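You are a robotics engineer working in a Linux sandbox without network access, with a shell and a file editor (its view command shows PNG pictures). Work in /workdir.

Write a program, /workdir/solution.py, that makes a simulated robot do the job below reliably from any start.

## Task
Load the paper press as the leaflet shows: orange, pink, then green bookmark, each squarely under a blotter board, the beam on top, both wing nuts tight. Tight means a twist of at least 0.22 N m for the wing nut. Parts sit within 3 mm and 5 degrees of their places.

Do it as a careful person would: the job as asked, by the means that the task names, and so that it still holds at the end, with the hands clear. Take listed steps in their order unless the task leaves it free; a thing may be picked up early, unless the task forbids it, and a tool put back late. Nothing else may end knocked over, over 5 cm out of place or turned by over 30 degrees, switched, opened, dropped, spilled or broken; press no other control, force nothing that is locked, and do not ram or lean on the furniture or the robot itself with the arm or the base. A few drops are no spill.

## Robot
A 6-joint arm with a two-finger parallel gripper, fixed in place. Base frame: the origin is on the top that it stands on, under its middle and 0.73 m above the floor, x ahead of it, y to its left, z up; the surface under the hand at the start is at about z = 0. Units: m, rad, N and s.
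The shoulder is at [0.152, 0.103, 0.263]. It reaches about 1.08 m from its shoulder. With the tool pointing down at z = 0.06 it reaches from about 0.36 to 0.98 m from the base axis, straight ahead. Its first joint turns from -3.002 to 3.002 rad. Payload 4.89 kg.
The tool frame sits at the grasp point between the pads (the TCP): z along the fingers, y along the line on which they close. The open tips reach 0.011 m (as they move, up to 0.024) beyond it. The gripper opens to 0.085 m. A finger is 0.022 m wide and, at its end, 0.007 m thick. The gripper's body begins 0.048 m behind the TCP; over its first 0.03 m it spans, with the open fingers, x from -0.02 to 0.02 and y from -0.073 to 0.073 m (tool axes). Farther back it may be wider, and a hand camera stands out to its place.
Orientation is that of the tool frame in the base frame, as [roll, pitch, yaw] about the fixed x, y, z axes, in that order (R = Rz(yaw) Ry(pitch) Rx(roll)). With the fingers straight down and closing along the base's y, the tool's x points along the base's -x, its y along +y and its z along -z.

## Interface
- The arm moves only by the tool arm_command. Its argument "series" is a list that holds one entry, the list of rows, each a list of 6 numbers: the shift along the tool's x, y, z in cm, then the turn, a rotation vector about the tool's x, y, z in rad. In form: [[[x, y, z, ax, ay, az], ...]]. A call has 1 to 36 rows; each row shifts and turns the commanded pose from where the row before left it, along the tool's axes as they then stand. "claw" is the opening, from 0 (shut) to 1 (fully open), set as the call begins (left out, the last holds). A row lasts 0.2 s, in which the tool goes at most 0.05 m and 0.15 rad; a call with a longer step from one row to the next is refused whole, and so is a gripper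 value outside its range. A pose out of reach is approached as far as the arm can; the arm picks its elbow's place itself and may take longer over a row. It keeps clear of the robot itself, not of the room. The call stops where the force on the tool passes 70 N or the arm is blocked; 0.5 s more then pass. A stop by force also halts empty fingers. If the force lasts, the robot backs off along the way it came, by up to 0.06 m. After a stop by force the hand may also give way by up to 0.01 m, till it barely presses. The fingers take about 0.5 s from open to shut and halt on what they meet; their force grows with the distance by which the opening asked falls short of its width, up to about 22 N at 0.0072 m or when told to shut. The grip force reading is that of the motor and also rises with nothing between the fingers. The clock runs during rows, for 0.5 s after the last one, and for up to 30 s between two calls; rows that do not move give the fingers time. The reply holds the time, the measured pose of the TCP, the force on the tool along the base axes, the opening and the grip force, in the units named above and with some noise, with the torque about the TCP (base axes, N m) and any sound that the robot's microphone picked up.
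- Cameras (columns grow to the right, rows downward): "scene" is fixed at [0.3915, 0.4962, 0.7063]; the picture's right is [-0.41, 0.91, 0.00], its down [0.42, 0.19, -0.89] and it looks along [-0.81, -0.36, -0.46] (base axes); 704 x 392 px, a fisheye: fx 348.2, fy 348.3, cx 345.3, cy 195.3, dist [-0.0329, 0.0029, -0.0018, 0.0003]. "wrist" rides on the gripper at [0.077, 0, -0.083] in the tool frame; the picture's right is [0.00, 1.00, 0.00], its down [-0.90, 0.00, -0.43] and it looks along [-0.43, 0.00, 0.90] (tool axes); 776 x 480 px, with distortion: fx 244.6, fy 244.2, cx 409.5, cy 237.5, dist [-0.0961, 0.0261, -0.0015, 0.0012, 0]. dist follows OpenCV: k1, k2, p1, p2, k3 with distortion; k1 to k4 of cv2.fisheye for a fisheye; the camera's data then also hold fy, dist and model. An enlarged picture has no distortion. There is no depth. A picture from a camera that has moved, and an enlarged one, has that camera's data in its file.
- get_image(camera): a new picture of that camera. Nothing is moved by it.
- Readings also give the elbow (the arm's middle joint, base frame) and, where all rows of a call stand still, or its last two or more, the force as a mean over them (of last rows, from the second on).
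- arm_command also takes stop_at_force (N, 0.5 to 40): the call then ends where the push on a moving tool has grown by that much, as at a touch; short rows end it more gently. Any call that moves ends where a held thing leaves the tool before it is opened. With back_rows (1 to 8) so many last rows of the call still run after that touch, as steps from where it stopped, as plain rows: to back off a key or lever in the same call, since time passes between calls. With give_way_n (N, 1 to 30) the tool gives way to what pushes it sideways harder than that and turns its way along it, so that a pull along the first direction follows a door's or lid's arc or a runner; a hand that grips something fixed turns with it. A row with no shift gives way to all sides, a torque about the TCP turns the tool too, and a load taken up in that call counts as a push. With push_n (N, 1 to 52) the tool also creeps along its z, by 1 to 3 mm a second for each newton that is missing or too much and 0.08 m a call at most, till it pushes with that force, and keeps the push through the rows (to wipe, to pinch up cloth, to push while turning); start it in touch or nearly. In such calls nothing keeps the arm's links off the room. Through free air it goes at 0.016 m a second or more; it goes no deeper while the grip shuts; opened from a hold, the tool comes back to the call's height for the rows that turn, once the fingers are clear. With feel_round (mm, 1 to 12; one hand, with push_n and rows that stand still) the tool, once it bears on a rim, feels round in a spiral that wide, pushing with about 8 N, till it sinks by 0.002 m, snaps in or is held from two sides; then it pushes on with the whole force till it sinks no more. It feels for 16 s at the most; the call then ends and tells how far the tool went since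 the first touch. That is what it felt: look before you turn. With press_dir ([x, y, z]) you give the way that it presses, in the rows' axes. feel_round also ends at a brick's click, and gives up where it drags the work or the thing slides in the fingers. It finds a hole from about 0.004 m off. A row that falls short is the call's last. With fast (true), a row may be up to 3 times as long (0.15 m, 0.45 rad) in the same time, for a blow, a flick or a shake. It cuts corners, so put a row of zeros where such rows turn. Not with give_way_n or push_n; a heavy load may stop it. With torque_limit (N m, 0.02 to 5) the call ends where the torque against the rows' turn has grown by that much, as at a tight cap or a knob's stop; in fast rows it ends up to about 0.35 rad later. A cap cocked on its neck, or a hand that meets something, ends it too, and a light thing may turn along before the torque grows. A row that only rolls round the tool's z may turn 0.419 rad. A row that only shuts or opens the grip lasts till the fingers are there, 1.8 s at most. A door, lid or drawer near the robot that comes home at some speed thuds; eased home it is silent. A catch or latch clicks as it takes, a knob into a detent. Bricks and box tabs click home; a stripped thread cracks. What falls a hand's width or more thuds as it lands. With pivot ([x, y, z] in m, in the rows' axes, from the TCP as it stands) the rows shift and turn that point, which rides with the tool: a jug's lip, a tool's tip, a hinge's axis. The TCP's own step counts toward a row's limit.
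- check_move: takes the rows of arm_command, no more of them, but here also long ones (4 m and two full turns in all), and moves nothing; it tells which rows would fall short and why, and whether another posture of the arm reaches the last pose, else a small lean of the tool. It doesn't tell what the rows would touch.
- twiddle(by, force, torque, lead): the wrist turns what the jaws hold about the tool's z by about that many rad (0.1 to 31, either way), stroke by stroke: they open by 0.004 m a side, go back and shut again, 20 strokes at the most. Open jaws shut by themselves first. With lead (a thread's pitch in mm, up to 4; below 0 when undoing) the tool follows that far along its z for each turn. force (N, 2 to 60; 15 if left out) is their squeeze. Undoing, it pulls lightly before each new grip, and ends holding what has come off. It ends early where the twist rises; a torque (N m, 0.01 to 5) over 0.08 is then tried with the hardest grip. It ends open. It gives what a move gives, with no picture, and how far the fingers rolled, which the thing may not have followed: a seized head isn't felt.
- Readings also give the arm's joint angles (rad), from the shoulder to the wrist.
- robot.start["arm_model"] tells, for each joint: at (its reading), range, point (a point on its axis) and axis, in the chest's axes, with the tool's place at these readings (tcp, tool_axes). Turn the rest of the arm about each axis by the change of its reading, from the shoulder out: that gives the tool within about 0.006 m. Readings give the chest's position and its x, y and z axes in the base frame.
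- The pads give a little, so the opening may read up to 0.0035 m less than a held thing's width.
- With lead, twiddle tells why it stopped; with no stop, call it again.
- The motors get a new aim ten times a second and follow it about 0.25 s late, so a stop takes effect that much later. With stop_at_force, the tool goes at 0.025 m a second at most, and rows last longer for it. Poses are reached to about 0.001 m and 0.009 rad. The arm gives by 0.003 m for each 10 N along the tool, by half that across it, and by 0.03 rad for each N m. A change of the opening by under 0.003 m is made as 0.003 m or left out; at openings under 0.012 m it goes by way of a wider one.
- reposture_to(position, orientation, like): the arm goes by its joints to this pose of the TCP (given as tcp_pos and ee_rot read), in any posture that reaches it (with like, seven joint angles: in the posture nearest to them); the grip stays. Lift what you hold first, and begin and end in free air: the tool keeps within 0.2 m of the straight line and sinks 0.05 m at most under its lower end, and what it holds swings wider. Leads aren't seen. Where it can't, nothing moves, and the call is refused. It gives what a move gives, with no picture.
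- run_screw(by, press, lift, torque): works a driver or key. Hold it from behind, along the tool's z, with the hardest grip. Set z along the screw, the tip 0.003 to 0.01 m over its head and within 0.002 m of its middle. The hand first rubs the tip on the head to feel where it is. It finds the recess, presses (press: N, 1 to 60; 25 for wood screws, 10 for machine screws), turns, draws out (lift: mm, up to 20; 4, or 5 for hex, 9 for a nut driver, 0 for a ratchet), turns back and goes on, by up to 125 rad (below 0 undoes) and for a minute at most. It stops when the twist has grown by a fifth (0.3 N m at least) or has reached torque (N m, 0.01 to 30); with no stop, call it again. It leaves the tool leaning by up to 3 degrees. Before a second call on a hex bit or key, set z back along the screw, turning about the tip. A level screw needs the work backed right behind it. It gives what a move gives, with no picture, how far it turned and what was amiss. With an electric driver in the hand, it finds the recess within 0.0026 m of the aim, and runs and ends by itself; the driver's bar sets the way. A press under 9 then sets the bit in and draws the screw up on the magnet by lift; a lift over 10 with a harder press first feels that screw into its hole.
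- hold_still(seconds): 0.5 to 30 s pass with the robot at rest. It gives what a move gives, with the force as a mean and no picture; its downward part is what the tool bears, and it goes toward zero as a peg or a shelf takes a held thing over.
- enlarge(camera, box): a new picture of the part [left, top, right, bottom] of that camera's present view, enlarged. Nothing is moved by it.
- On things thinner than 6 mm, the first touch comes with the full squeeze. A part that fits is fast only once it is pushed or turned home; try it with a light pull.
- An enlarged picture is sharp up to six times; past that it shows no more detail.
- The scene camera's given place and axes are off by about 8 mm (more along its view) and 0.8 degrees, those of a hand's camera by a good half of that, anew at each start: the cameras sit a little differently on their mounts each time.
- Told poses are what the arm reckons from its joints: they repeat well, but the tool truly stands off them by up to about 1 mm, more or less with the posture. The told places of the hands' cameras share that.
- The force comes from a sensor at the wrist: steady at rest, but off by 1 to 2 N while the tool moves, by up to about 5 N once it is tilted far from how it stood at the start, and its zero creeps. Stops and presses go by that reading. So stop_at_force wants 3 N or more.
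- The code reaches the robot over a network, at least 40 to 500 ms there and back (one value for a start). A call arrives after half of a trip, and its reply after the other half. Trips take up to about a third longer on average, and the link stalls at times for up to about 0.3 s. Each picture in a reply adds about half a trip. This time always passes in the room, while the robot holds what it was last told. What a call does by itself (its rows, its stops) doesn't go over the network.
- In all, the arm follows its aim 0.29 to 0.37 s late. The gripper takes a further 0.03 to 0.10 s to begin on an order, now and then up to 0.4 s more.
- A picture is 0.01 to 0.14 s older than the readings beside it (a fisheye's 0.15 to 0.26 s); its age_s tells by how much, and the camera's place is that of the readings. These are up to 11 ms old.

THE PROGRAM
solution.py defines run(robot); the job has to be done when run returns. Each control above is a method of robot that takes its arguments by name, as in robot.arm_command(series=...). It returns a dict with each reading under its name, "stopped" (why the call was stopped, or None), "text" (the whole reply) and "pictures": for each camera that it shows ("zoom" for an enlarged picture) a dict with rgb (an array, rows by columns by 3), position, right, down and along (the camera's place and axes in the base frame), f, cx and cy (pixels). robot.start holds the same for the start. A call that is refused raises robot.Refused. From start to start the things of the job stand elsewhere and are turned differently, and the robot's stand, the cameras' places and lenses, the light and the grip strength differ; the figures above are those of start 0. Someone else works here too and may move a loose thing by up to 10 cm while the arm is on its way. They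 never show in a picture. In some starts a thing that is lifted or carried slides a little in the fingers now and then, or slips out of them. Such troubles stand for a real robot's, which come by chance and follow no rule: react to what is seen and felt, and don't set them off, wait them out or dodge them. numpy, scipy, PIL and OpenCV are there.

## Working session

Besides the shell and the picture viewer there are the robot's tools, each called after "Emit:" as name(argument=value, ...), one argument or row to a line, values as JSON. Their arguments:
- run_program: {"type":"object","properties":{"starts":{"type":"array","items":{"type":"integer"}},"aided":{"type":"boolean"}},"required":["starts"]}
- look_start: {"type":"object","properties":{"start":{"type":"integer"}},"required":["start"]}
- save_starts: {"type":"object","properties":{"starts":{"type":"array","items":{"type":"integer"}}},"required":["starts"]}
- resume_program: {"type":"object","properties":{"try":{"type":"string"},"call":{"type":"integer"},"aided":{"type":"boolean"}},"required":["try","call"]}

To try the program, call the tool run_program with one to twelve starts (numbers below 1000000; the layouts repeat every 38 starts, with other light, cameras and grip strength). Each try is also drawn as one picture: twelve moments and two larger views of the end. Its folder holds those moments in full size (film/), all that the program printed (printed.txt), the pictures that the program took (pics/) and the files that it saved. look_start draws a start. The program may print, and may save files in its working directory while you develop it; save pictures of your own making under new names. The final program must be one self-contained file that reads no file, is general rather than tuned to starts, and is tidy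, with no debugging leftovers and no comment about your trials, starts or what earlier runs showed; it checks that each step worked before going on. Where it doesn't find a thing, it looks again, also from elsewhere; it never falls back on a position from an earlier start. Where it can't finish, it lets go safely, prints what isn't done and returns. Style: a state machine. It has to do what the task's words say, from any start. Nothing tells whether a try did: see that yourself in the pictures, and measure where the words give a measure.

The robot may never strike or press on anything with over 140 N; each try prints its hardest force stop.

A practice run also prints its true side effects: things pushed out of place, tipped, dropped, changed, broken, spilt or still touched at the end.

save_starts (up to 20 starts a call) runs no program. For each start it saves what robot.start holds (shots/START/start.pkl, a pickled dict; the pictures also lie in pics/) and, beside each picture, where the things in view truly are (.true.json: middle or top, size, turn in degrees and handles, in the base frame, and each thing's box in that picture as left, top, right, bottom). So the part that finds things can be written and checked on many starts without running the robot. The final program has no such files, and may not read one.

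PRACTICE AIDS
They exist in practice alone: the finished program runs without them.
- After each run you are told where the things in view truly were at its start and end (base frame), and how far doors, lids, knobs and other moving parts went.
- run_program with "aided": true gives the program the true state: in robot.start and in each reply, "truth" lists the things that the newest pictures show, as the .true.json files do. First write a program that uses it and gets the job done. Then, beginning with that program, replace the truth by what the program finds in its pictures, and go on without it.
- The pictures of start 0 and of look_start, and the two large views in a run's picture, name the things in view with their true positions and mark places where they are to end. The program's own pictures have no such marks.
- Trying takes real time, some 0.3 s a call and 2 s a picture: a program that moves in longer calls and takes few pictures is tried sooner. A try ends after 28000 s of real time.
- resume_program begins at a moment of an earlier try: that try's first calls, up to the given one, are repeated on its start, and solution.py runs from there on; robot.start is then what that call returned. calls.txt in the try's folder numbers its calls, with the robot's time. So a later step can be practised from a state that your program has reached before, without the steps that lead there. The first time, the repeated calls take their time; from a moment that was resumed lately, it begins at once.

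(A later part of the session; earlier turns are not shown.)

```bash
cd /workdir && cat src/10_geom.py src/20_vision.py
```

```text
import contextlib
import copy
import functools
import itertools

import cv2
import numpy as np

MM = 0.001
X, Y, Z = np.eye(3)

# Sizes of the parts: length, width, thickness.  A flat part's frame sits in the middle
# of its top face, x along it.  A nut's frame sits under its hub, x along the wings.
SIZE = {
    "base": (0.250, 0.090, 0.030),
    "board": (0.226, 0.056, 0.008),
    "beam": (0.230, 0.044, 0.018),
    "beam rest": (0.240, 0.110, 0.008),
    "orange": (0.150, 0.050, 0.002),
    "pink": (0.150, 0.050, 0.002),
    "green": (0.150, 0.050, 0.002),
}
BOOKMARKS = ("orange", "pink", "green")
NAMES = {"board": "blotter board", "beam": "beam", **{colour: f"{colour} bookmark" for colour in BOOKMARKS}}
STACK = ("orange", "board", "pink", "board", "green", "board", "beam")
OUTLINE = (0.152, 0.0503)       # the frame printed on each blotter
STUD_X, STUD_TOP, STUD_R, HOLE_R = 0.097, 0.062, 0.004, 0.005
STUDS = np.array([(STUD_X, 0, STUD_TOP), (-STUD_X, 0, STUD_TOP)])
RAIL_TOP = 0.016
HUB_R, HUB_H = 0.009, 0.011
WING_T = 0.0038
WING = MM * np.array([(6.0, 2.2), (13.0, 3.1), (20.0, 11.6), (20.5, 13.0), (20.5, 17.5), (20.2, 19.5),
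                      (19.0, 21.2), (17.0, 22.0), (14.0, 22.0), (12.5, 21.5), (11.3, 20.5), (6.0, 10.5)])
NUT_MIDDLE = np.array([0, 0, 0.0105])
PITCH, LEAD_IN = 0.00125, 0.007         # a nut drops that far over its stud before the thread takes

FULL_OPENING = 0.085
WRIST_BACK = 0.242              # from the TCP back to the wrist's middle
CLEAR_HEIGHT = 0.13             # the TCP's height at which a held part passes over the studs
STILL = [0.0] * 6


# ---------------------------------------------------------------- geometry

def turn(rotvec):
    return cv2.Rodrigues(np.asarray(rotvec, float))[0]


def rotvec_of(rotation):
    return cv2.Rodrigues(np.ascontiguousarray(rotation))[0].ravel()


def pose(position=(0, 0, 0), rotation=None):
    frame = np.eye(4)
    frame[:3, 3] = position
    if rotation is not None:
        frame[:3, :3] = rotation
    return frame


def flat_pose(position, yaw):
    return pose(position, turn(Z * yaw))


def inverse(frame):
    return pose(-frame[:3, :3].T @ frame[:3, 3], frame[:3, :3].T)


def apply(frame, points):
    return np.asarray(points) @ frame[:3, :3].T + frame[:3, 3]


def shifted(frame, offset):
    return pose(frame[:3, 3] + offset, frame[:3, :3])


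def nudged(frame, change):
    """The frame after a small shift and turn along its own axes."""
    return frame @ pose(change[:3], turn(change[3:]))


def change_between(a, b):
    """The shift and turn along a's axes that lead to b."""
    step = inverse(a) @ b
    return np.concatenate([step[:3, 3], rotvec_of(step[:3, :3])])


def unit(vector):
    return vector / (np.linalg.norm(vector, axis=-1, keepdims=True) + 1e-12)


def rays_at(angles):
    return np.stack([np.cos(angles), np.sin(angles), 0 * angles], 1)


def wrap(angle, period=2 * np.pi):
    return (angle + period / 2) % period - period / 2


def yaw_of(frame):
    return np.arctan2(frame[1, 0], frame[0, 0])


def tilt_of(frame):
    return np.arccos(np.clip(frame[2, 2], -1, 1))


def apart(a, b):
    """Distance between two frames, seen from above."""
    return np.linalg.norm(a[:2, 3] - b[:2, 3])


def is_near(a, b, distance):
    """Whether two points are that near to each other, seen from above."""
    return np.linalg.norm(a[:2] - b[:2]) < distance


def same_way_round(frame, way=Y):
    """The parts look alike end for end; this is the frame whose x runs nearer to that way."""
    return frame if frame[:3, 0] @ way >= 0 else frame @ flat_pose((0, 0, 0), np.pi)


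def rotation_between(a, b):
    """The shortest turn that takes direction a to direction b."""
    axis = np.cross(a, b)
    return turn(unit(axis) * np.arctan2(np.linalg.norm(axis), a @ b))


def pointing_down(yaw, lean=0.0):
    """Tool axes with x (the camera's side) toward yaw; lean > 0 lowers the camera."""
    return turn(Z * yaw) @ np.diag([1.0, -1.0, -1.0]) @ turn(-Y * lean)


def box_corners(low, high):
    return np.array([(x, y, z) for x in (low[0], high[0]) for y in (low[1], high[1])
                     for z in (low[2], high[2])])


def part_box(kind):
    length, width, thickness = SIZE[kind]
    return (-length / 2, -width / 2, -thickness), (length / 2, width / 2, 0.0)


def around(frame, kind, margin):
    """The corners of a box that holds a flat part with a margin."""
    low, high = part_box(kind)
    return apply(frame, box_corners(np.subtract(low, (margin, margin, 0)), np.add(high, (margin, margin, 0))))


def stack_height(layers):
    return sum(SIZE[kind][2] for kind in STACK[:layers])


def gap_under(nut):
    """The room between the beam and a nut on its stud, given in the frame of the press."""
    return nut[2, 3] - stack_height(len(STACK))


def finger_reach(opening):
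    """How far the fingertips stand beyond the TCP; they swing on an arc."""
    return np.sqrt(0.05715 ** 2 - (opening / 2 - 0.0049) ** 2) - 0.0326


def hand_boxes(opening):
    """The gripper as boxes (low corner, high corner) in the tool frame, pads first."""
    tip, inner = finger_reach(opening), opening / 2
    one_side = [((-0.011, inner, tip - 0.038), (0.011, inner + 0.0075, tip)),
                ((-0.008, inner, tip - 0.038), (0.008, inner + 0.016, tip - 0.020)),
                ((-0.014, inner, tip - 0.058), (0.014, inner + 0.032, tip - 0.038)),
                ((-0.020, 0.005, -0.080), (0.020, inner + 0.014, tip - 0.038)),
                ((-0.014, 0.020, -0.095), (0.014, max(0.069, inner + 0.032), tip - 0.058))]
    boxes = []
    for low, high in one_side:
        boxes += [(low, high), ((low[0], -high[1], low[2]), (high[0], -low[1], high[2]))]
    return boxes + [((-0.031, -0.040, -0.100), (0.031, 0.040, -0.062)),
                    ((-0.038, -0.040, -0.150), (0.038, 0.040, -0.100))]


# ---------------------------------------------------------------- pictures

class Camera:
    """What is learnt about the hand camera: its error on the mount, its colour cast,
    and the offset of its told places from the tool's readings."""

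    def __init__(self):
        self.mount, self.cast, self.offset = np.zeros(6), np.zeros(3), np.zeros(3)
        self.terms, self.gaps = 0.2 * np.eye(5)[:2], np.zeros(2)

    def compare(self, position, tool):
        """Takes note of a told place; gives how far the tool has crept since its reading."""
        self.terms = np.vstack([self.terms, np.hstack([np.eye(3)[:, :2], tool[:3, :3]])])
        self.gaps = np.append(self.gaps, position - tool[:3, 3])
        solution = np.linalg.lstsq(self.terms, self.gaps, rcond=None)[0]
        self.offset[:2] = solution[:2]
        return self.gaps[-3:] - self.terms[-3:] @ solution


class View:
    """One picture of the hand camera, with the tool's pose when it was taken."""

    def __init__(self, picture, camera, tool, opening):
        self.camera, self.tool = camera, tool
        self.rgb = np.asarray(picture["rgb"], np.float32)
        left, _, right = np.linalg.svd(np.array([picture[k] for k in ("right", "down", "along")]).T)
        self.told = pose(picture["position"], left @ right)
        self.focal = np.array([picture["f"], picture.get("fy", picture["f"])], float)
        self.centre = np.array([picture["cx"], picture["cy"]], float) - 0.5
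        self.dist = picture.get("dist")
        self.hidden = np.zeros(self.rgb.shape[:2], np.uint8)
        for low, high in hand_boxes(opening)[:-1]:
            self.hide(apply(tool, box_corners(low, high)))

    @property
    def frame(self):
        return nudged(shifted(self.told, -self.camera.offset), self.camera.mount)

    def project(self, points):
        local = apply(inverse(self.frame), points)
        xy = np.clip(local[..., :2] / np.maximum(local[..., 2:], 1e-3), -4, 4)
        if self.dist is not None:
            k1, k2, p1, p2, k3 = self.dist
            x, y = xy[..., 0], xy[..., 1]
            r2 = x * x + y * y
            gain = 1 + r2 * (k1 + r2 * (k2 + r2 * k3))
            xy = np.stack([x * gain + 2 * p1 * x * y + p2 * (r2 + 2 * x * x),
                           y * gain + p1 * (r2 + 2 * y * y) + 2 * p2 * x * y], -1)
        return xy * self.focal + self.centre

    def sample(self, image, pixels):
        grid = np.asarray(pixels, np.float32).reshape(len(pixels), -1, 2)
        values = cv2.remap(image, grid, None, cv2.INTER_LINEAR, borderMode=cv2.BORDER_REPLICATE)
        return values.reshape(pixels.shape[:-1] + image.shape[2:])

    def hide(self, points):
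        """Marks what a convex body covers in the picture."""
        blends = np.linspace(0, 1, 5)[:, None, None, None]
        points = (points[:, None] * blends + points[None] * (1 - blends)).reshape(-1, 3)
        hull = cv2.convexHull(np.round(self.project(points)).astype(np.int32))
        cv2.fillConvexPoly(self.hidden, hull, 1)
        cv2.polylines(self.hidden, [hull], True, 1, 5)

    def sees(self, pixels, margin=3):
        height, width = self.hidden.shape
        inside = ((pixels >= margin) & (pixels <= (width - 1 - margin, height - 1 - margin))).all(-1)
        index = np.clip(np.round(pixels), 0, (width - 1, height - 1)).astype(int)
        return inside & (self.hidden[index[..., 1], index[..., 0]] == 0)

    def colour(self, rgb):
        """Logarithmic colour without the camera's cast."""
        return np.log(rgb + 8) - self.camera.cast

    def from_above(self, middle, half, height, step):
        """The plane at that height, redrawn as a map: colours, what is seen, the points."""
        xs, ys = (np.arange(c - h, c + h, step) for c, h in zip(middle[:2], np.broadcast_to(half, 2)))
        points = np.stack([*np.meshgrid(xs, ys), np.full((len(ys), len(xs)), height)], -1)
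        pixels = self.project(points)
        blur = 0.45 * step * self.focal[0] / max(self.frame[2, 3] - height, 0.05)
        smooth = cv2.GaussianBlur(self.rgb, (0, 0), max(blur, 0.5))
        return self.sample(smooth, pixels), self.sees(pixels), points


# ---------------------------------------------------------------- edge models

STEP, LINE = 0, 1


class Edges:
    """Points on a flat part's edges, each with the way off the part's face, its sort
    (a step in colour or a printed line) and the side or hole that it belongs to."""

    def __init__(self):
        self.rows, self.groups = [], 0

    def add(self, points, ways, sort, span):
        for point, way in zip(points, ways):
            self.rows.append((*point, *way, sort, span, self.groups))
        self.groups += 1
        table = np.array(self.rows)
        self.points, self.ways = table[:, :3], table[:, 3:6]
        self.sort, self.span, self.group = table[:, 6], table[:, 7], table[:, 8].astype(int)
        return self

    def rectangle(self, length, width, sort=STEP):
        for way, along, reach, run, count in ((Y, X, width, length, 22), (X, Y, length, width, 10)):
            steps = np.linspace(-1, 1, count)[:, None] * (run / 2 - 0.005)
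            for side in (-1, 1):
                self.add(side * way * reach / 2 + steps * along, [side * way] * count, sort, 1.8)
        return self

    def circles(self, x, y, z, radius, outward):
        rays = rays_at(np.arange(12) * np.pi / 6)
        for side in (-1, 1):
            self.add((side * x, y, z) + radius * rays, rays if outward else -rays, STEP, 0.4)
        return self

    def seen_in(self, view, frame):
        """The points, their pixels, the normals there and the pixels for each mm."""
        world, ways = apply(frame, self.points), self.ways @ frame[:3, :3].T
        pixels = view.project(world)
        along = view.project(world + MM * np.cross(frame[:3, 2], ways)) - pixels
        across = view.project(world + MM * ways) - pixels
        normals = unit(along[:, ::-1] * (1, -1))
        scale = (across * normals).sum(1)
        return (self.points, pixels, normals * np.sign(scale)[:, None], np.abs(scale) + 1e-6,
                along * self.span[:, None], self.sort, self.group)


MODEL = {kind: Edges().rectangle(*SIZE[kind][:2]) for kind in SIZE}
MODEL["base"] = Edges().rectangle(0.2484, 0.0886).rectangle(*OUTLINE, LINE)     # its edges are rounded
MODEL["board"].rectangle(*OUTLINE, LINE).circles(STUD_X, 0, 0, HOLE_R, False)
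MODEL["beam"].circles(STUD_X, 0, 0, HOLE_R, False)
MODEL["outline"] = Edges().rectangle(*OUTLINE, LINE)


class PressEdges(Edges):
    """The base's rim, as far as a stack of that height leaves it in sight, and the tops of the studs."""

    def __init__(self, height):
        super().__init__()
        self.height = height
        self.rectangle(0.2484, 0.0886).circles(STUD_X, 0, STUD_TOP, 0.00305, True)

    def seen_in(self, view, frame):
        eye = apply(inverse(frame), view.frame[:3, 3])
        hidden = np.zeros(len(self.points), bool)
        for z in np.linspace(0, self.height, 6):
            passing = self.points + (eye - self.points) * z / eye[2]
            hidden |= (np.abs(passing[:, :2]) < (0.117, 0.031 if z < 0.032 else 0.025)).all(1)
        hidden &= self.points[:, 2] == 0
        return tuple(column[~hidden] for column in super().seen_in(view, frame))


class Matches:
    """Where the edges of a model are found in one picture, within reach (mm) of a pose."""

    def __init__(self, view, model, frame, reach):
        self.view = view
        self.points, pixels, self.normals, self.scale, along, self.sort, self.group = model.seen_in(view, frame)
        self.visible = view.sees(pixels)
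        window = np.maximum(reach * self.scale, 1.5)
        limit = np.ceil(window[self.visible].max(initial=2)) + 8
        steps = np.arange(-limit, limit + 0.1, 0.5)
        grid = (pixels[:, None, None] + steps[:, None, None] * self.normals[:, None, None]
                + np.linspace(-1, 1, 5)[:, None] * along[:, None, None])
        profile = view.sample(view.rgb, grid).mean(2)
        profile = cv2.GaussianBlur(profile, (9, 1), 1.5)
        light = profile.mean(2)
        slope = np.gradient(profile, axis=1) * 2
        change = np.sqrt(slope.mean(2) ** 2 + 5 * slope.var(2))
        side = int(np.clip(2.4 * np.median(self.scale), 4, 10))
        valley = np.minimum(np.roll(light, side, 1), np.roll(light, -side, 1)) - light
        is_line = (self.sort == LINE)[:, None]
        response = np.where(is_line, -light, change)
        strength = np.where(is_line, valley / 2, change)
        peak = (response >= np.roll(response, 1, 1)) & (response > np.roll(response, -1, 1))
        strength = np.where(peak & (np.abs(steps) <= window[:, None]), strength, 0)
        floor = 0.8 + 0.008 * light[:, len(steps) // 2]
        share = np.where(is_line, 0.8, 0.45)
        good = strength >= np.maximum(share * strength.max(1, keepdims=True), floor[:, None])
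        first = np.clip(good.argmax(1), 1, len(steps) - 2)
        a, b, c = (response[np.arange(len(first)), first + k] for k in (-1, 0, 1))
        offset = steps[first] + 0.25 * (a - c) / np.minimum(a - 2 * b + c, -1e-6)
        self.found = self.visible & good.any(1)
        self.targets = pixels + np.where(self.found, offset, 0)[:, None] * self.normals

    def errors(self, frame):
        """How far each edge point lies off its find, in pixels."""
        return ((self.view.project(apply(frame, self.points)) - self.targets) * self.normals).sum(1)

    def agree(self, frame, tolerance=0.5):
        return self.found & (np.abs(self.errors(frame)) < np.maximum(tolerance * self.scale, 0.9))


def robust_solve(errors_of, spreads, softness, rounds=4):
    """Parameters that make the errors small.  spreads tell how far each may stray from 0;
    errors well beyond softness count as outliers."""
    spreads = np.asarray(spreads, float)
    x, free = np.zeros(len(spreads)), np.flatnonzero(spreads)
    errors = errors_of(x)
    jacobian = np.stack([(errors_of(1e-5 * np.eye(len(x))[i]) - errors) / 1e-5 for i in free], 1)
    for _ in range(rounds):
        weights = 1 / (1 + (errors / softness) ** 2) ** 2
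        normal = jacobian.T @ (jacobian * weights[:, None]) + np.diag(spreads[free] ** -2.0)
        x[free] -= np.linalg.solve(normal, jacobian.T @ (weights * errors) + x[free] / spreads[free] ** 2)
        errors = errors_of(x)
    return x


LYING = (0.02, 0.02, 0, 0, 0, 0.2)              # slides and turns in its plane only
LEVEL = (0.02, 0.02, 0.01, 0, 0, 0.2)           # and may lie higher or lower
FREE = (0.02, 0.02, 0.01, 0.1, 0.1, 0.2)
HELD = (0.02, 0.005, 0.01, 0.005, 0.1, 0.05)    # the pads leave it little room to roll


class Fit:
    """A model laid on the pictures, with the share of its edges that they bear out."""

    def __init__(self, views, model, frame, freedom, reaches=(5, 3, 1.5, 1)):
        for reach in reaches:
            matches = [Matches(view, model, frame, reach) for view in views]
            softness = np.concatenate([np.maximum(0.5 * reach * m.scale, 0.7)[m.found] for m in matches])
            if len(softness) < 12:
                break
            frame = nudged(frame, robust_solve(
                lambda x: np.concatenate([m.errors(nudged(frame, x))[m.found] for m in matches]),
                freedom, softness))
        self.frame = frame
        self.matches = [Matches(view, model, frame, 1.2) for view in views]
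        visible = np.concatenate([m.visible for m in self.matches])
        agree = np.concatenate([m.agree(frame) for m in self.matches])
        group = np.concatenate([m.group for m in self.matches])
        self.seen = visible.mean() if len(visible) else 0.0
        plain = np.concatenate([m.sort == STEP for m in self.matches])      # a board's back has no print
        self.score = max(agree.sum() / max(visible.sum(), 1), 0.8 * agree[plain].sum() / max(visible[plain].sum(), 1))
        counts = np.bincount(group, visible)
        shares = np.bincount(group, agree) / np.maximum(counts, 1)
        self.sides, self.rim = shares[counts > 4], shares[:4][counts[:4] > 4]


# ---------------------------------------------------------------- finding flat parts

def edge_field(rgb, seen):
    """Edge strength (0 to 1) times the doubled direction of the edge, as two planes."""
    colour = np.log(rgb + 12)
    colour = 3 * colour - 2 * colour.mean(2, keepdims=True)
    dx, dy = (cv2.Sobel(colour, cv2.CV_32F, i, 1 - i) / 8 for i in (1, 0))
    field = np.stack([(dx * dx - dy * dy).mean(2), (2 * dx * dy).mean(2)], -1)
    field /= (dx * dx + dy * dy).mean(2)[..., None] + 0.025 ** 2
    field *= cv2.erode(seen.astype(np.uint8), np.ones((3, 3)))[..., None]
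    return cv2.GaussianBlur(field, (0, 0), 1.0)


def search(view, model, middle, half, height, count):
    """Likely poses of a part that lies flat at about that height, the best first."""
    step = 0.002
    rgb, seen, points = view.from_above(middle, np.add(half, 0.13), height, step)
    field = edge_field(rgb, seen)
    size = [cv2.getOptimalDFTSize(n + 70) for n in seen.shape]
    spectrum = np.fft.fft2(field[..., 0] + 1j * field[..., 1], size)
    weight = 1 / np.sqrt(np.bincount(model.group))[model.group]
    best, best_yaw = np.full(seen.shape, -1.0), np.zeros(seen.shape)
    for yaw in np.radians(np.arange(0, 180, 2.5)):
        rotation = turn(Z * yaw)
        spots = np.round(model.points @ rotation.T / step).astype(int)
        ways = model.ways @ rotation.T
        pattern = np.zeros(size, np.complex64)
        np.add.at(pattern, (spots[:, 1], spots[:, 0]), weight * (ways[:, 0] + 1j * ways[:, 1]) ** 2)
        score = np.fft.ifft2(spectrum * np.fft.fft2(pattern).conj()).real[:seen.shape[0], :seen.shape[1]]
        best_yaw[score > best] = yaw
        best = np.maximum(best, score)
    best[(np.abs(points[..., :2] - middle[:2]) > half).any(-1)] = -1
    poses = []
    for _ in range(count):
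        row, column = np.unravel_index(best.argmax(), best.shape)
        poses.append(flat_pose(points[row, column], best_yaw[row, column]))
        cv2.circle(best, (int(column), int(row)), 5, -1, -1)
    return poses


def bookmark_kind(colours):
    """The bookmark that most of these logarithmic colours speak for, or None."""
    red, green, blue = colours.T
    votes = {"green": (green - red > 0.06) & (2 * green - red - blue > 0.1),
             "pink": (red - green > 0.06) & (blue - green > 0.04),
             "orange": (red - green > -0.02) & (red - blue > 0.35) & (green - blue > 0.15)}
    kind = max(votes, key=lambda name: votes[name].sum())
    not_glaring = (colours.min(1) < np.log(205)).sum()
    return kind if votes[kind].sum() > max(0.4 * not_glaring, 3) else None


def face_pixels(view, frame, xs, ys):
    """What the picture shows at a grid of points on a part's top face."""
    pixels = view.project(apply(frame, [(x, y, 0) for x in xs for y in ys]))
    return view.sample(view.rgb, pixels)[view.sees(pixels)]


def face_colours(view, frame, xs, ys):
    return view.colour(face_pixels(view, frame, xs, ys))


def shows_blotter(view, frame):
    """Whether the blue of a blotter shows just inside any edge of a bookmark's outline."""
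    along, across = np.linspace(-0.07, 0.07, 29), np.linspace(-0.02, 0.02, 17)
    for xs, ys in ((along, [-0.0225]), (along, [0.0225]), ([-0.0725], across), ([0.0725], across)):
        rgb = face_pixels(view, frame, xs, ys)
        red, green, blue = view.colour(rgb).T
        bluish = (rgb[:, 2] > rgb[:, 1] + 2) & ((blue - green > 0.12) | (rgb[:, 2] > 248)) & (green - red > 0.03)
        if bluish.sum() > 0.35 * len(xs) * len(ys):
            return True
    return False


def looks_like(kind, view, frame):
    """Whether the colours inside a fitted outline are those of that kind of part."""
    face = face_colours(view, frame, np.linspace(-0.068, 0.068, 15), np.linspace(-0.018, 0.018, 5))
    if len(face) < 15:
        return False
    if kind in BOOKMARKS:
        return bookmark_kind(face) == kind
    if kind in ("base", "board"):
        return np.median(face[:, 2] - face[:, 0]) > -0.15 and bookmark_kind(face) is None
    return kind != "beam" or np.median(face[:, 0] - face[:, 1]) > -0.03


def has_holes(view, frame):
    """Whether the picture is dark where a board or the beam has its holes."""
    spots = np.array([-0.0015, 0, 0.0015])
    ends = [(face_colours(view, frame, x + spots, spots), face_colours(view, frame, x + spots, (-0.012, 0.012)))
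            for x in (-STUD_X, STUD_X)]
    return all(np.median(hole) < np.median(wood) - 0.2 for hole, wood in ends if len(hole) and len(wood))


def convincing(kind, view, fit):
    if fit.seen < 0.5 or len(fit.rim) < 3 or not looks_like(kind, view, fit.frame):
        return False
    if kind in BOOKMARKS:
        return fit.score > 0.72 and fit.rim.min() > 0.3 and not shows_blotter(view, fit.frame)
    outlined = (fit.rim < 0.3).sum() <= 1 and (fit.score > 0.6 or fit.rim.mean() > 0.8)
    return outlined and (kind == "base" or has_holes(view, fit.frame) or (kind == "board" and fit.score > 0.78))


def fit_part(views, kind, seed):
    """A flat part fitted from a seed: level where that suits the pictures, else aslant."""
    level = Fit(views, MODEL[kind], seed, LEVEL)
    if level.score > 0.88 or kind == "base":
        return level
    starts = [level.frame] + [seed @ pose(rotation=turn(X * roll)) for roll in (0.6, -0.6, 0.3, -0.3)]
    aslant = max((Fit(views, MODEL[kind], start, FREE, (8, 5, 5, 3, 1.5, 1)) for start in starts), key=lambda fit: fit.score)
    return aslant if aslant.score > level.score + 0.1 else level


def likeliest_place(view, kind, frame):
    """The frame, unless a place close by suits the picture clearly better: the edges of a
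    bookmark that lies askew are easily mixed up with the frame printed under it."""
    seeds = [frame] + search(view, MODEL[kind], frame[:3, 3], 0.025, frame[2, 3], 6)
    given, *rivals = (Fit([view], MODEL[kind], seed, LYING, (3, 1.5, 1)) for seed in seeds)
    best = max(rivals, key=lambda fit: fit.score)
    return same_way_round(best.frame, frame[:3, 0]) if best.score > max(given.score + 0.06, 0.85) else frame


def find_parts(view, kind, middle, half, heights):
    """All parts of a kind that the picture shows around a place, the clearest first."""
    fits = [fit_part([view], kind, seed) for height in heights
            for seed in search(view, MODEL[kind], np.asarray(middle), half, height, 12)
            if looks_like(kind, view, seed)]
    distinct = []
    for fit in sorted(fits, key=lambda fit: -fit.score):
        if (convincing(kind, view, fit) and -0.006 < fit.frame[2, 3] < 0.11
                and all(apart(fit.frame, other) > 0.025 for other in distinct)):
            distinct.append(same_way_round(fit.frame))
    return distinct


def colour_cast(view, middle):
    """The camera's colour cast, taken from the grey top around a place."""
    rgb, seen, _ = view.from_above(middle, (0.3, 0.4), 0, 0.004)
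    colour = np.log(rgb[seen] + 8)
    return np.median(colour - colour.mean(1, keepdims=True), 0)


def calibrate(camera, views, frame):
    """Finds the camera's error on its mount from pictures of the base's printed outline taken
    from several sides.  Gives the base's pose, or None where the pictures disagree."""
    matches, height = [], SIZE["base"][2]
    for view in views:
        seeds = search(view, MODEL["base"], frame[:3, 3], 0.03, height, 4)
        seeds = [Fit([view], MODEL["base"], same_way_round(seed, frame[:3, 0]), FREE, (8, 5, 3)).frame
                 for seed in seeds]
        best = max((Fit([view], MODEL["outline"], seed, FREE, (3, 1.5, 1)) for seed in seeds),
                   key=lambda fit: fit.score)
        if best.score > 0.8 and best.seen > 0.8 and best.sides.min() > 0.5:
            matches += best.matches
    if len(matches) < len(views) - 1:
        return None
    spreads = np.array([0.02, 0.02, 0.03, 0.04, 0.04, 0.04, 0.1, 0.1, 0.0005, 0, 0, 0.5])
    for softness in (50, 10, 2, 1, 1):
        mount = camera.mount.copy()
        frame = pose((*frame[:2, 3], height), frame[:3, :3])

        def errors_of(x):
            camera.mount = mount + x[:6]
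            return np.concatenate([m.errors(nudged(frame, x[6:]))[m.found] for m in matches])

        x = robust_solve(errors_of, spreads, softness)
        camera.mount, frame = mount + x[:6], nudged(frame, x[6:])
    return frame if all(m.agree(frame, 0.8).mean() > 0.7 for m in matches) else None
```

```bash
cd /workdir && cat src/30_nuts.py src/40_arm.py src/50_plan.py
```

```text
# ---------------------------------------------------------------- finding wing nuts

def nut_pieces():
    """The corners of the nut's three convex pieces: the hub and the two wings."""
    angles = np.arange(28) * np.pi / 14
    hub = [(r * np.cos(a), r * np.sin(a), z) for a in angles for r, z in ((HUB_R, 0), (HUB_R - 0.0003, HUB_H))]
    wings = [[(side * x, y, z) for x, z in WING for y in (-WING_T / 2, WING_T / 2)] for side in (-1, 1)]
    return [np.array(piece) for piece in (hub, *wings)]


NUT_PIECES = nut_pieces()
NUT_POINTS = np.vstack(NUT_PIECES)


class NutOutline:
    """The edge model of a nut: its silhouette, which depends on the view."""

    @staticmethod
    def seen_in(view, frame):
        scale = view.focal[0] * MM / apply(inverse(view.frame), frame[:3, 3])[2]
        corners = [view.project(apply(frame, piece)).astype(np.float32) for piece in NUT_PIECES]
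        orders = [cv2.convexHull(c, returnPoints=False).ravel() for c in corners]
        points, normals, groups = [], [], []
        for k, (piece, flat, order) in enumerate(zip(NUT_PIECES, corners, orders)):
            ring = np.append(order, order[0])
            runs = np.diff(flat[ring], axis=0)
            ends = np.append(0, np.cumsum(np.linalg.norm(runs, axis=1)))
            for at in np.arange(0.3 * scale, ends[-1], 1.2 * scale):
                i = np.searchsorted(ends, at) - 1
                share = (at - ends[i]) / (ends[i + 1] - ends[i])
                pixel = flat[ring[i]] + share * runs[i]
                if all(cv2.pointPolygonTest(corners[j][orders[j]], tuple(map(float, pixel)), True) < -0.7 * scale
                       for j in range(3) if j != k):
                    normal = unit(runs[i][::-1] * (1, -1))
                    points.append(piece[ring[i]] * (1 - share) + piece[ring[i + 1]] * share)
                    normals.append(normal * np.sign(normal @ (pixel - flat.mean(0))))
                    groups.append(k)
        points, normals = np.array(points), np.array(normals)
        return (points, view.project(apply(frame, points)), normals, np.full(len(points), scale),
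                0.3 * scale * normals[:, ::-1] * (1, -1), np.full(len(points), STEP), np.array(groups))


def nut_top():
    """The edges of an upright nut that show from above: the hub's rim, the hole, the wings' ridges."""
    model = Edges()
    for start in (35, 215):
        rays = rays_at(np.radians(start + np.linspace(0, 110, 8)))
        model.add(0.0089 * rays + HUB_H * Z, rays, STEP, 0.4)
    rays = rays_at(np.arange(14) * np.pi / 7)
    model.add(0.0042 * rays + HUB_H * Z, -rays, STEP, 0.3)
    ridge = MM * np.array([(12.5, 21.5), (14, 22), (15.5, 22), (17, 22), (18.5, 21.4)])
    for end, side in itertools.product((-1, 1), repeat=2):
        model.add([(end * x, side * 0.0017, z) for x, z in ridge], [side * Y] * len(ridge), STEP, 0.5)
    return model


NUT_TOP = nut_top()


def brass_map(view, scale):
    """How much each pixel looks like a nut (0 to 1): brass, or a small glare beside brass.
    scale gives the pixels for each mm."""
    rgb = cv2.GaussianBlur(view.rgb, (0, 0), np.clip(0.2 * scale, 0.7, 1.3))
    red, green, blue = np.moveaxis(view.colour(rgb), -1, 0)
    yellow = np.minimum(2 * green - red - blue, 0.6 * (red - blue))
    brass = np.clip((yellow - 0.13) / 0.2, 0, 1) * np.clip((0.62 - (red - green)) / 0.08, 0, 1)
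    brass[view.hidden > 0] = 0
    glare = np.clip((rgb[..., :2].min(2) - 228) / 12, 0, 1) * (rgb[..., 2] <= rgb[..., 0] + 4)
    count, labels, stats, _ = cv2.connectedComponentsWithStats((glare > 0).astype(np.uint8))
    beside = np.bincount(labels[cv2.dilate(brass, np.ones((7, 7))) > 0.3], minlength=count) > 0
    keep = beside & (stats[:, cv2.CC_STAT_AREA] < 520 * scale ** 2)
    return np.maximum(brass, glare * keep[labels]).astype(np.float32)


def brass_spots(view, middle, half, height):
    """Places where the picture shows a patch of brass of about a nut's size, the best first."""
    scale = view.focal[0] * MM / (view.frame[2, 3] - height)
    _, seen, points = view.from_above(middle, half, height, 0.002)
    brass = cv2.GaussianBlur(brass_map(view, scale), (0, 0), max(scale, 0.5))
    patch = view.sample(brass, view.project(points)) * seen
    area, wider = (4 * cv2.boxFilter(patch, -1, (n, n), normalize=False) for n in (19, 33))      # in square mm
    density = cv2.GaussianBlur(patch, (0, 0), 5)
    merit = np.minimum(area, 400) - 1.5 * (wider - area)
    peaks = (density == cv2.dilate(density, np.ones((15, 15)))) & (area > 60) & (area < 750) & (merit > -150)
    return list(points[peaks][np.argsort(-merit[peaks])][:6])


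class NutView:
    """A close picture reduced to the nut that lies nearest to a place."""

    def __init__(self, view, place):
        self.scale = view.focal[0] * MM / apply(inverse(view.frame), place)[2]
        brass = brass_map(view, self.scale)
        gap = np.ones((int(1.2 * self.scale) | 1,) * 2, np.uint8)
        joined = cv2.morphologyEx((brass > 0.5).astype(np.uint8), cv2.MORPH_CLOSE, gap)
        _, labels, stats, centres = cv2.connectedComponentsWithStats(joined)
        away = np.linalg.norm(centres - view.project(place), axis=1) / self.scale
        area = stats[:, cv2.CC_STAT_AREA] / self.scale ** 2
        merit = np.where((area > 40) & (area < 1300), area.clip(0, 300) - 8 * away, -np.inf)
        merit[0] = -np.inf
        self.valid = np.isfinite(merit.max())
        best = merit.argmax()
        near = (np.linalg.norm(centres - centres[best], axis=1) < 18 * self.scale) & (area > 10) & (area < 1300)
        near[0] = False
        self.mask = near[labels].astype(np.uint8)
        self.view = copy.copy(view)
        self.view.rgb = np.dstack([200 * np.maximum(brass, cv2.erode(joined, np.ones((3, 3))))] * 3)
        self.shrink = min(1.0, 1.5 / self.scale)
        self.small, self.blind = (cv2.resize(m, None, fx=self.shrink, fy=self.shrink, interpolation=cv2.INTER_AREA) > 0
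                                  for m in (self.mask, view.hidden))
        self.centre = np.argwhere(self.mask)[:, ::-1].mean(0) if self.valid else None

    def overlap(self, frame, centred=False):
        """The share of the silhouette of a nut at this pose that matches the picture."""
        drawn = np.zeros(self.small.shape, np.uint8)
        pixels = self.view.project(apply(frame, NUT_POINTS))
        if centred:
            pixels += self.centre - self.view.project(apply(frame, NUT_MIDDLE))
        corners = np.round(((pixels + 0.5) * self.shrink - 0.5) * 16).astype(np.int32)
        for piece in np.split(corners, np.cumsum([len(p) for p in NUT_PIECES])[:-1]):
            cv2.fillConvexPoly(drawn, cv2.convexHull(piece), 1, shift=4)
        drawn = (drawn > 0) & ~self.blind
        return (drawn & self.small).sum() / max((drawn | self.small).sum(), 1)


NUT_FREE = (0.01, 0.01, 0.01, 0.4, 0.4, 0.4)
UPRIGHT = (0.01, 0.01, 0.01, 0, 0, 0.2)


def fit_nut(close, seeds, freedom=NUT_FREE, reaches=(4, 3, 2, 1.5, 1, 0.7)):
    """The best fit of a nut to close pictures from these seeds, or None."""
    views = [c.view for c in close]
    fits = [Fit(views, NutOutline, seed, freedom, reaches) for seed in seeds]
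    for fit in fits:
        fit.overlap = np.mean([c.overlap(fit.frame) for c in close])
    best = max(fits, key=lambda fit: fit.score + fit.overlap)
    return best if best.score > 0.55 and best.overlap > 0.55 else None


def find_nut(views, place):
    """The pose of the nut that two or more close pictures show near a place, however it lies; or None."""
    close = [c for c in (NutView(view, place) for view in views) if c.valid]
    if len(close) < 2:
        return None
    place = place + robust_solve(
        lambda x: np.concatenate([c.view.project(place + x) - c.centre for c in close]), [0.03] * 3, 1e4)

    def likeliest(attitudes, count):
        turns = [turn(Z * yaw) @ turn(X * np.radians(tilt)) @ turn(Z * np.radians(spin))
                 for tilt, spins in attitudes for spin in spins for yaw in np.radians(np.arange(0, 360, 15))]
        guesses = [pose(place - rotation @ NUT_MIDDLE, rotation) for rotation in turns]
        return sorted(guesses, key=lambda guess: sum(c.overlap(guess, centred=True) for c in close))[-count:]

    for guess in likeliest([(0, (0, 7.5))], 8)[::-2]:
        upright = Fit(views, NUT_TOP, guess, UPRIGHT, (3, 2, 1.5, 1, 0.7))
        if upright.score > 0.72:
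            return upright.frame
    fit = fit_nut(close, likeliest([(0, [0]), (30, (0, 45, 90, 135)), (60, (0, 30, 60, 90, 120, 150)), (180, [0]),
                                    (90, (-45, -22, 0, 22, 45, 90)), (120, (-25, 0, 25, 90)), (150, (0, 90))], 8))
    return None if fit is None else fit.frame


# ---------------------------------------------------------------- the arm

class Setback(Exception):
    """A step did not work out; the state machine decides what follows."""


def heading_and_swing(frame):
    """Splits a tool pose into the heading of its x and its lean away from straight down."""
    heading = np.arctan2(frame[1, 0] + frame[0, 1], frame[0, 0] - frame[1, 1])
    return heading, rotvec_of(pointing_down(heading).T @ frame[:3, :3])


class Arm:
    """Moves the tool, works the gripper and takes pictures with the hand camera."""

    def __init__(self, robot):
        self.robot, self.camera = robot, Camera()
        self.note(robot.start)
        self.aim = self.tool
        self.held = None        # the pose of a carried thing in the tool frame
        self.lost = None        # where a thing was when it last slipped
        model = robot.start["arm_model"]
        self.post = np.array(model["point"][0][:2])
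        self.shoulder_height = robot.start["chest position"][2]
        self.side_offset = np.dot(model["axis"][1], np.subtract(model["tcp"], model["point"][0]))
        self.roll_zero = 0.0
        self.roll_zero = self.roll - self.roll_at(self.tool)
        self.first_view = self.view_of(robot.start)

    def note(self, reply):
        roll, pitch, yaw = reply["ee_rot"]
        self.tool = pose(reply["tcp_pos"], turn(Z * yaw) @ turn(Y * pitch) @ turn(X * roll))
        self.opening, self.squeeze = reply["gripper_width"], reply["grip_force"]
        self.force, self.torque = np.array(reply["ft_force"]), np.array(reply["wrist_torque"])
        self.roll, self.stopped, self.text = reply["joint angles"][-1], reply["stopped"], reply["text"]

    @property
    def holds(self):
        return self.squeeze > 3 and self.opening > 0.002

    @property
    def load(self):
        return self.tool @ self.held

    def roll_at(self, frame):
        """About where the last joint stands with the tool at this pose."""
        wrist = apply(frame, (0, 0, -WRIST_BACK))[:2] - self.post
        bearing = np.arctan2(wrist[1], wrist[0]) - np.arcsin(min(self.side_offset / np.linalg.norm(wrist), 1))
        return wrap(bearing - heading_and_swing(frame)[0] + self.roll_zero)

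    def rows(self, start, target, step=0.045, turn_step=0.14):
        """Rows along a straight line; the tool turns the way round that its last joint allows."""
        (heading, swing), (last_heading, last_swing) = heading_and_swing(start), heading_and_swing(target)
        unrolled = self.roll_at(start) - self.roll_at(target)
        spin = unrolled + wrap(last_heading - heading - unrolled)
        shift = target[:3, 3] - start[:3, 3]
        count = int(np.ceil(max(np.linalg.norm(shift) / step,
                                (abs(spin) + np.linalg.norm(last_swing - swing)) / turn_step, 1)))
        frames = [pose(start[:3, 3] + t * shift,
                       pointing_down(heading + t * spin) @ turn(swing + t * (last_swing - swing)))
                  for t in np.linspace(0, 1, count + 1)]
        return [change_between(a, b) for a, b in zip(frames, frames[1:])]

    def path(self, targets, *limits):
        return [row for a, b in zip((self.aim, *targets), targets) for row in self.rows(a, b, *limits)]

    @staticmethod
    def series(rows):
        return [np.round(np.multiply(rows, (100, 100, 100, 1, 1, 1)), 6).tolist()]

    def command(self, rows, opening=None, **options):
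        """Runs rows (in m and rad); tells whether they ran to their end."""
        if opening is not None:
            options["claw"] = float(np.clip(opening / FULL_OPENING, 0, 1))
        for first in range(0, len(rows), 36):
            part = rows[first:first + 36]
            self.note(self.robot.arm_command(series=self.series(part), **options))
            for row in part:
                self.aim = nudged(self.aim, row)
            # The joints settle in small steps, so small errors are only partly believed.
            shift, twist = np.split(change_between(self.aim, self.tool), 2)
            self.aim = nudged(self.aim, [*shift * (0.7 if np.linalg.norm(shift) < 0.0015 else 1),
                                         *twist * (0.25 if np.linalg.norm(twist) < 0.014 else 1)])
            if self.held is not None and (not self.holds or "left the tool" in self.text):
                self.lost, self.held = self.load, None
                raise Setback("the held part slipped out of the fingers")
            if self.stopped or "out of reach" in self.text:
                return False
        return True

    def go(self, *targets, step=0.045, **options):
        return self.command(self.path(targets, step) + [STILL], **options)

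    def reaches(self, *targets):
        """Whether the arm can go through these poses, asked without moving."""
        return "fall short" not in self.robot.check_move(series=self.series(self.path(targets, 0.2, 0.4)))["text"]

    def is_at(self, target, tolerance):
        shift, twist = np.split(change_between(self.tool, target), 2)
        return np.linalg.norm(shift) < tolerance and np.linalg.norm(twist) < 0.007 + 3 * tolerance

    def move(self, *targets, tolerance=0.003, slack=0.004, **options):
        """Goes through free air and corrects until the last pose is met; it may end off it by slack."""
        for _ in range(4):
            if not self.go(*targets, **options):
                if self.stopped:
                    raise Setback(self.stopped.split(";")[0])
                break
            targets = targets[-1:]
            if self.is_at(targets[0], tolerance):
                return
        if not self.is_at(targets[-1], slack):
            raise Setback("a pose was not reached")

    def travel(self, target, **options):
        """Goes up, across above the studs, and down to a pose."""
        height = max(CLEAR_HEIGHT, min(self.tool[2, 3], target[2, 3]))
        over = [self.within_reach(shifted(frame, Z * (height - frame[2, 3])))
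                for frame in (self.tool, target) if frame[2, 3] < height - 0.005]
        self.move(*over, target, **options)

    def visit(self, target, opening=None):
        """Goes to a place to look from, or near it."""
        self.travel(self.within_reach(target), slack=0.12, opening=opening)

    def way_in(self, grip):
        """The poses by which the open hand comes to a grip: from above, then along its fingers."""
        near = grip @ pose((0, 0, -0.04))
        return self.within_reach(shifted(near, 0.06 * Z)), near

    def can_come_to(self, grip):
        return abs(self.roll_at(grip)) < 2.95 and self.reaches(*self.way_in(grip), grip @ pose((0, 0, 0.001)))

    def come_to(self, grip, opening, short):
        """Goes most of the way to a grip."""
        above, near = self.way_in(grip)
        self.travel(above, opening=opening)
        self.move(near, grip @ pose((0, 0, -short)), step=0.03, tolerance=0.0008)

    def lift(self, height, force=9):
        """Raises a gripped thing gently, and no further if it is caught."""
        if self.feel(shifted(self.tool, height * Z), force + max(self.force[2], 0), 0.005):
            raise Setback("the part is caught and cannot be lifted")

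    def swing_toward(self, place):
        """Turns the arm round its post, which keeps the elbow off the robot's own mast."""
        offset, way = self.tool[:3, 3] - (*self.post, 0), place - (*self.post, 0)
        angle = wrap(np.arctan2(way[1], way[0]) - np.arctan2(offset[1], offset[0]))
        self.go(*[shifted(self.tool, turn(Z * part) @ offset - offset) for part in np.linspace(0, angle, 6)[1:]])

    def feel(self, target, force=5.0, step=0.004):
        """Goes slowly toward a pose; tells whether something was touched on the way."""
        self.go(target, step=step, stop_at_force=force)
        return bool(self.stopped)

    def roll_by(self, angle, step=0.4, **options):
        """Turns the tool about its own axis; tells whether it got all the way."""
        count = int(np.ceil(abs(angle) / step))
        return self.command([(0, 0, 0, 0, 0, angle / max(count, 1))] * count + [STILL], **options)

    def within_reach(self, frame):
        """The pose, moved in or out where the wrist would be too far from the post or too near."""
        wrist = apply(frame, (0, 0, -WRIST_BACK)) - (*self.post, self.shoulder_height)
        radius = np.linalg.norm(wrist[:2])
        farthest = 0.1 + np.sqrt(0.79 ** 2 - wrist[2] ** 2)
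        return shifted(frame, unit(wrist * (1, 1, 0)) * (np.clip(radius, 0.295, farthest) - radius))

    def grip(self, opening):
        self.command([STILL] * 3, opening)

    def let_go(self, opening):
        self.held = None
        self.command([(0, 0, -0.0005, 0, 0, 0)])
        self.grip(opening)

    def view_of(self, reply):
        picture = reply["pictures"].get("zoom") or reply["pictures"]["wrist"]
        crept = self.camera.compare(picture["position"], self.tool)
        self.tool, self.aim = shifted(self.tool, crept), shifted(self.aim, crept)
        return View(picture, self.camera, self.tool, self.opening)

    def look(self):
        return self.view_of(self.robot.get_image(camera="wrist"))

    def zoom(self, points):
        """An enlarged picture that holds these points."""
        then = self.first_view
        pixels = then.project(apply(then.tool @ inverse(self.tool), points))
        limit = np.array(then.rgb.shape[1::-1]) - 1
        low, high = np.clip(pixels.min(0) - 4, 0, limit - 80), np.clip(pixels.max(0) + 4, 80, limit)
        spare = np.maximum(80 - (high - low), 0) / 2
        box = np.concatenate([np.maximum(low - spare, 0), np.minimum(high + spare, limit)])
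        return self.view_of(self.robot.enlarge(camera="wrist", box=[int(v) for v in box]))


# ---------------------------------------------------------------- room for the hand

CAMERA_BOX = ((0.03, -0.024, -0.125), (0.095, 0.024, -0.078))
WRIST_BOXES = [((-0.04, -0.04, -0.19), (0.04, 0.04, -0.15)), ((-0.055, -0.055, -0.29), (0.055, 0.055, -0.19))]
BACK_LIMIT = (pose((0.455, 0, 0), turn(Y * 0.35)), (0, -2, -0.1), (0.2, 2, 0.29))      # keeps off the leaflet's slope
TIP_FLATS = np.array([(-0.0205, 0, 0.0155), (0.0205, 0, 0.0155)])       # where a nut's wings are widest
NUT_SPAN = 0.041
STANDING_LEAN = -1.2        # the tool's lean as it stands a nut on the table
FALLS_UPRIGHT = 0.4         # a nut let go at up to this tilt surely drops onto its hub


def box_surface(low, high, spacing):
    axes = [np.linspace(a, b, int(np.ceil((b - a) / spacing)) + 1) for a, b in zip(low, high)]
    points = np.stack(np.meshgrid(*axes), -1).reshape(-1, 3)
    return points[(np.isclose(points, low) | np.isclose(points, high)).any(1)]


@functools.lru_cache
def hand_points(opening):
    boxes = hand_boxes(opening) + [CAMERA_BOX] + WRIST_BOXES
    return np.vstack([box_surface(low, high, 0.004 if high[2] > 0 else 0.007 if high[2] > -0.07 else 0.02)
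                      for low, high in boxes])


def clearance(points, boxes):
    """About the least distance from the points to the boxes (frame, low corner, high corner)."""
    least = 1.0
    for frame, low, high in boxes:
        local = apply(inverse(frame), points)
        beyond = np.maximum(low - local, local - high).T
        least = min(least, np.maximum(np.maximum(beyond[0], beyond[1]), beyond[2]).min())
        if least < 0:
            break
    return least


def room_for(hand, grip, obstacles):
    """The least room that the hand has as it comes in to a pose."""
    room = clearance(apply(grip, hand), obstacles)
    return room if room < 0 else min(room, clearance(apply(grip @ pose((0, 0, -0.02)), hand), obstacles))


def box_under(frame, kind, margin=0.0):
    """A flat part with all that is under it."""
    low, high = part_box(kind)
    return frame, (low[0], low[1] - margin, -0.2), (high[0], high[1] + margin, 0)


def post_box(frame, x, y, radius, top):
    return frame, (x - radius, y - radius, -0.05), (x + radius, y + radius, top)


def nut_box(place):
    return pose(place), (-0.022, -0.022, -0.03), (0.022, 0.022, 0.013)


def is_upright(nut):
    return tilt_of(nut) < 0.3


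class NutGrip:
    """A way to take a nut: from wing tip to wing tip, or across the wings merely to move it."""

    def __init__(self, nut, quarter, skew, lean, slide, depth, gap):
        self.by_tips, self.upright = quarter % 2 == 1, is_upright(nut)
        axes = pointing_down(yaw_of(nut) + quarter * np.pi / 2 + skew, lean)
        points = apply(nut, NUT_POINTS)
        across = points @ axes[:, 1]
        self.span = np.ptp(across)
        self.opening, reach = round(self.span + gap, 3), finger_reach(self.span)
        holds = apply(nut, TIP_FLATS if self.by_tips else [(0, 0, 0.008 if self.upright else 0.021)])
        middle = holds.mean(0)
        tool = pose(middle + axes @ (slide, across.min() + self.span / 2 - middle @ axes[:, 1], depth - reach), axes)
        lowest = apply(tool, [(x, 0, reach) for x in (-0.011, 0.011)])[:, 2].min()
        floor = max(points[:, 2].min(), -0.002)
        self.tool = shifted(tool, Z * max(floor + 0.001 - lowest, 0))
        self.grazes = holds[:, 2].min() < floor + 0.005       # then the fingertips feel for the floor
        self.held = inverse(self.tool) @ nut
        holds = apply(inverse(self.tool), holds)
        bite = reach + WING_T / 2 - holds[:, 2].max()
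        self.holds = bite > 0.0015 and np.abs(holds[:, 0]).max() < 0.0105
        self.stands_it = self.by_tips and self.held[0, 2] > 0.3     # the wings point to the camera's side
        left_over = tilt_of(pose(rotation=pointing_down(0, STANDING_LEAN)) @ self.held)
        # A nut that lies too far over to be stood up in one go is first laid on its side.
        self.parking_lean = STANDING_LEAN + (np.pi / 2 - left_over) * (left_over > FALLS_UPRIGHT + 0.2)
        self.merit = 150 * min(bite, 0.008) + 100 * gap - 10 * abs(skew)
        if self.upright:
            self.merit += 4 * self.by_tips - 10 * abs(lean) - 100 * abs(slide)
        else:
            self.merit += (self.stands_it * np.clip(2.5 - 3 * (left_over - FALLS_UPRIGHT), 0.5, 2.5)
                           - 2 * abs(lean) - 60 * abs(slide - 0.003 * self.stands_it))


def nut_grips(nut, obstacles):
    """The grips on a nut that touch nothing else, the best first; room adds to a grip's merit."""
    choices = itertools.product(range(4), (0, 0.15, -0.15, 0.3, -0.3), (0, 0.2, -0.2, 0.35, -0.35, 0.55),
                                (0, -0.003, 0.003, -0.006, 0.006), (0.008, 0.004, 0), (0.008, 0.005))
    waiting = sorted((grip for grip in (NutGrip(nut, *choice) for choice in choices) if grip.holds),
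                     key=lambda grip: grip.merit)
    free = []
    while waiting or free:
        if free and (not waiting or free[-1].merit >= waiting[-1].merit):
            yield free.pop()
            continue
        grip = waiting.pop()
        room = room_for(hand_points(grip.opening), grip.tool, obstacles)
        if room > 0.0003:
            grip.merit -= 500 * max(0.004 - room, 0)
            free = sorted(free + [grip], key=lambda grip: grip.merit)
```

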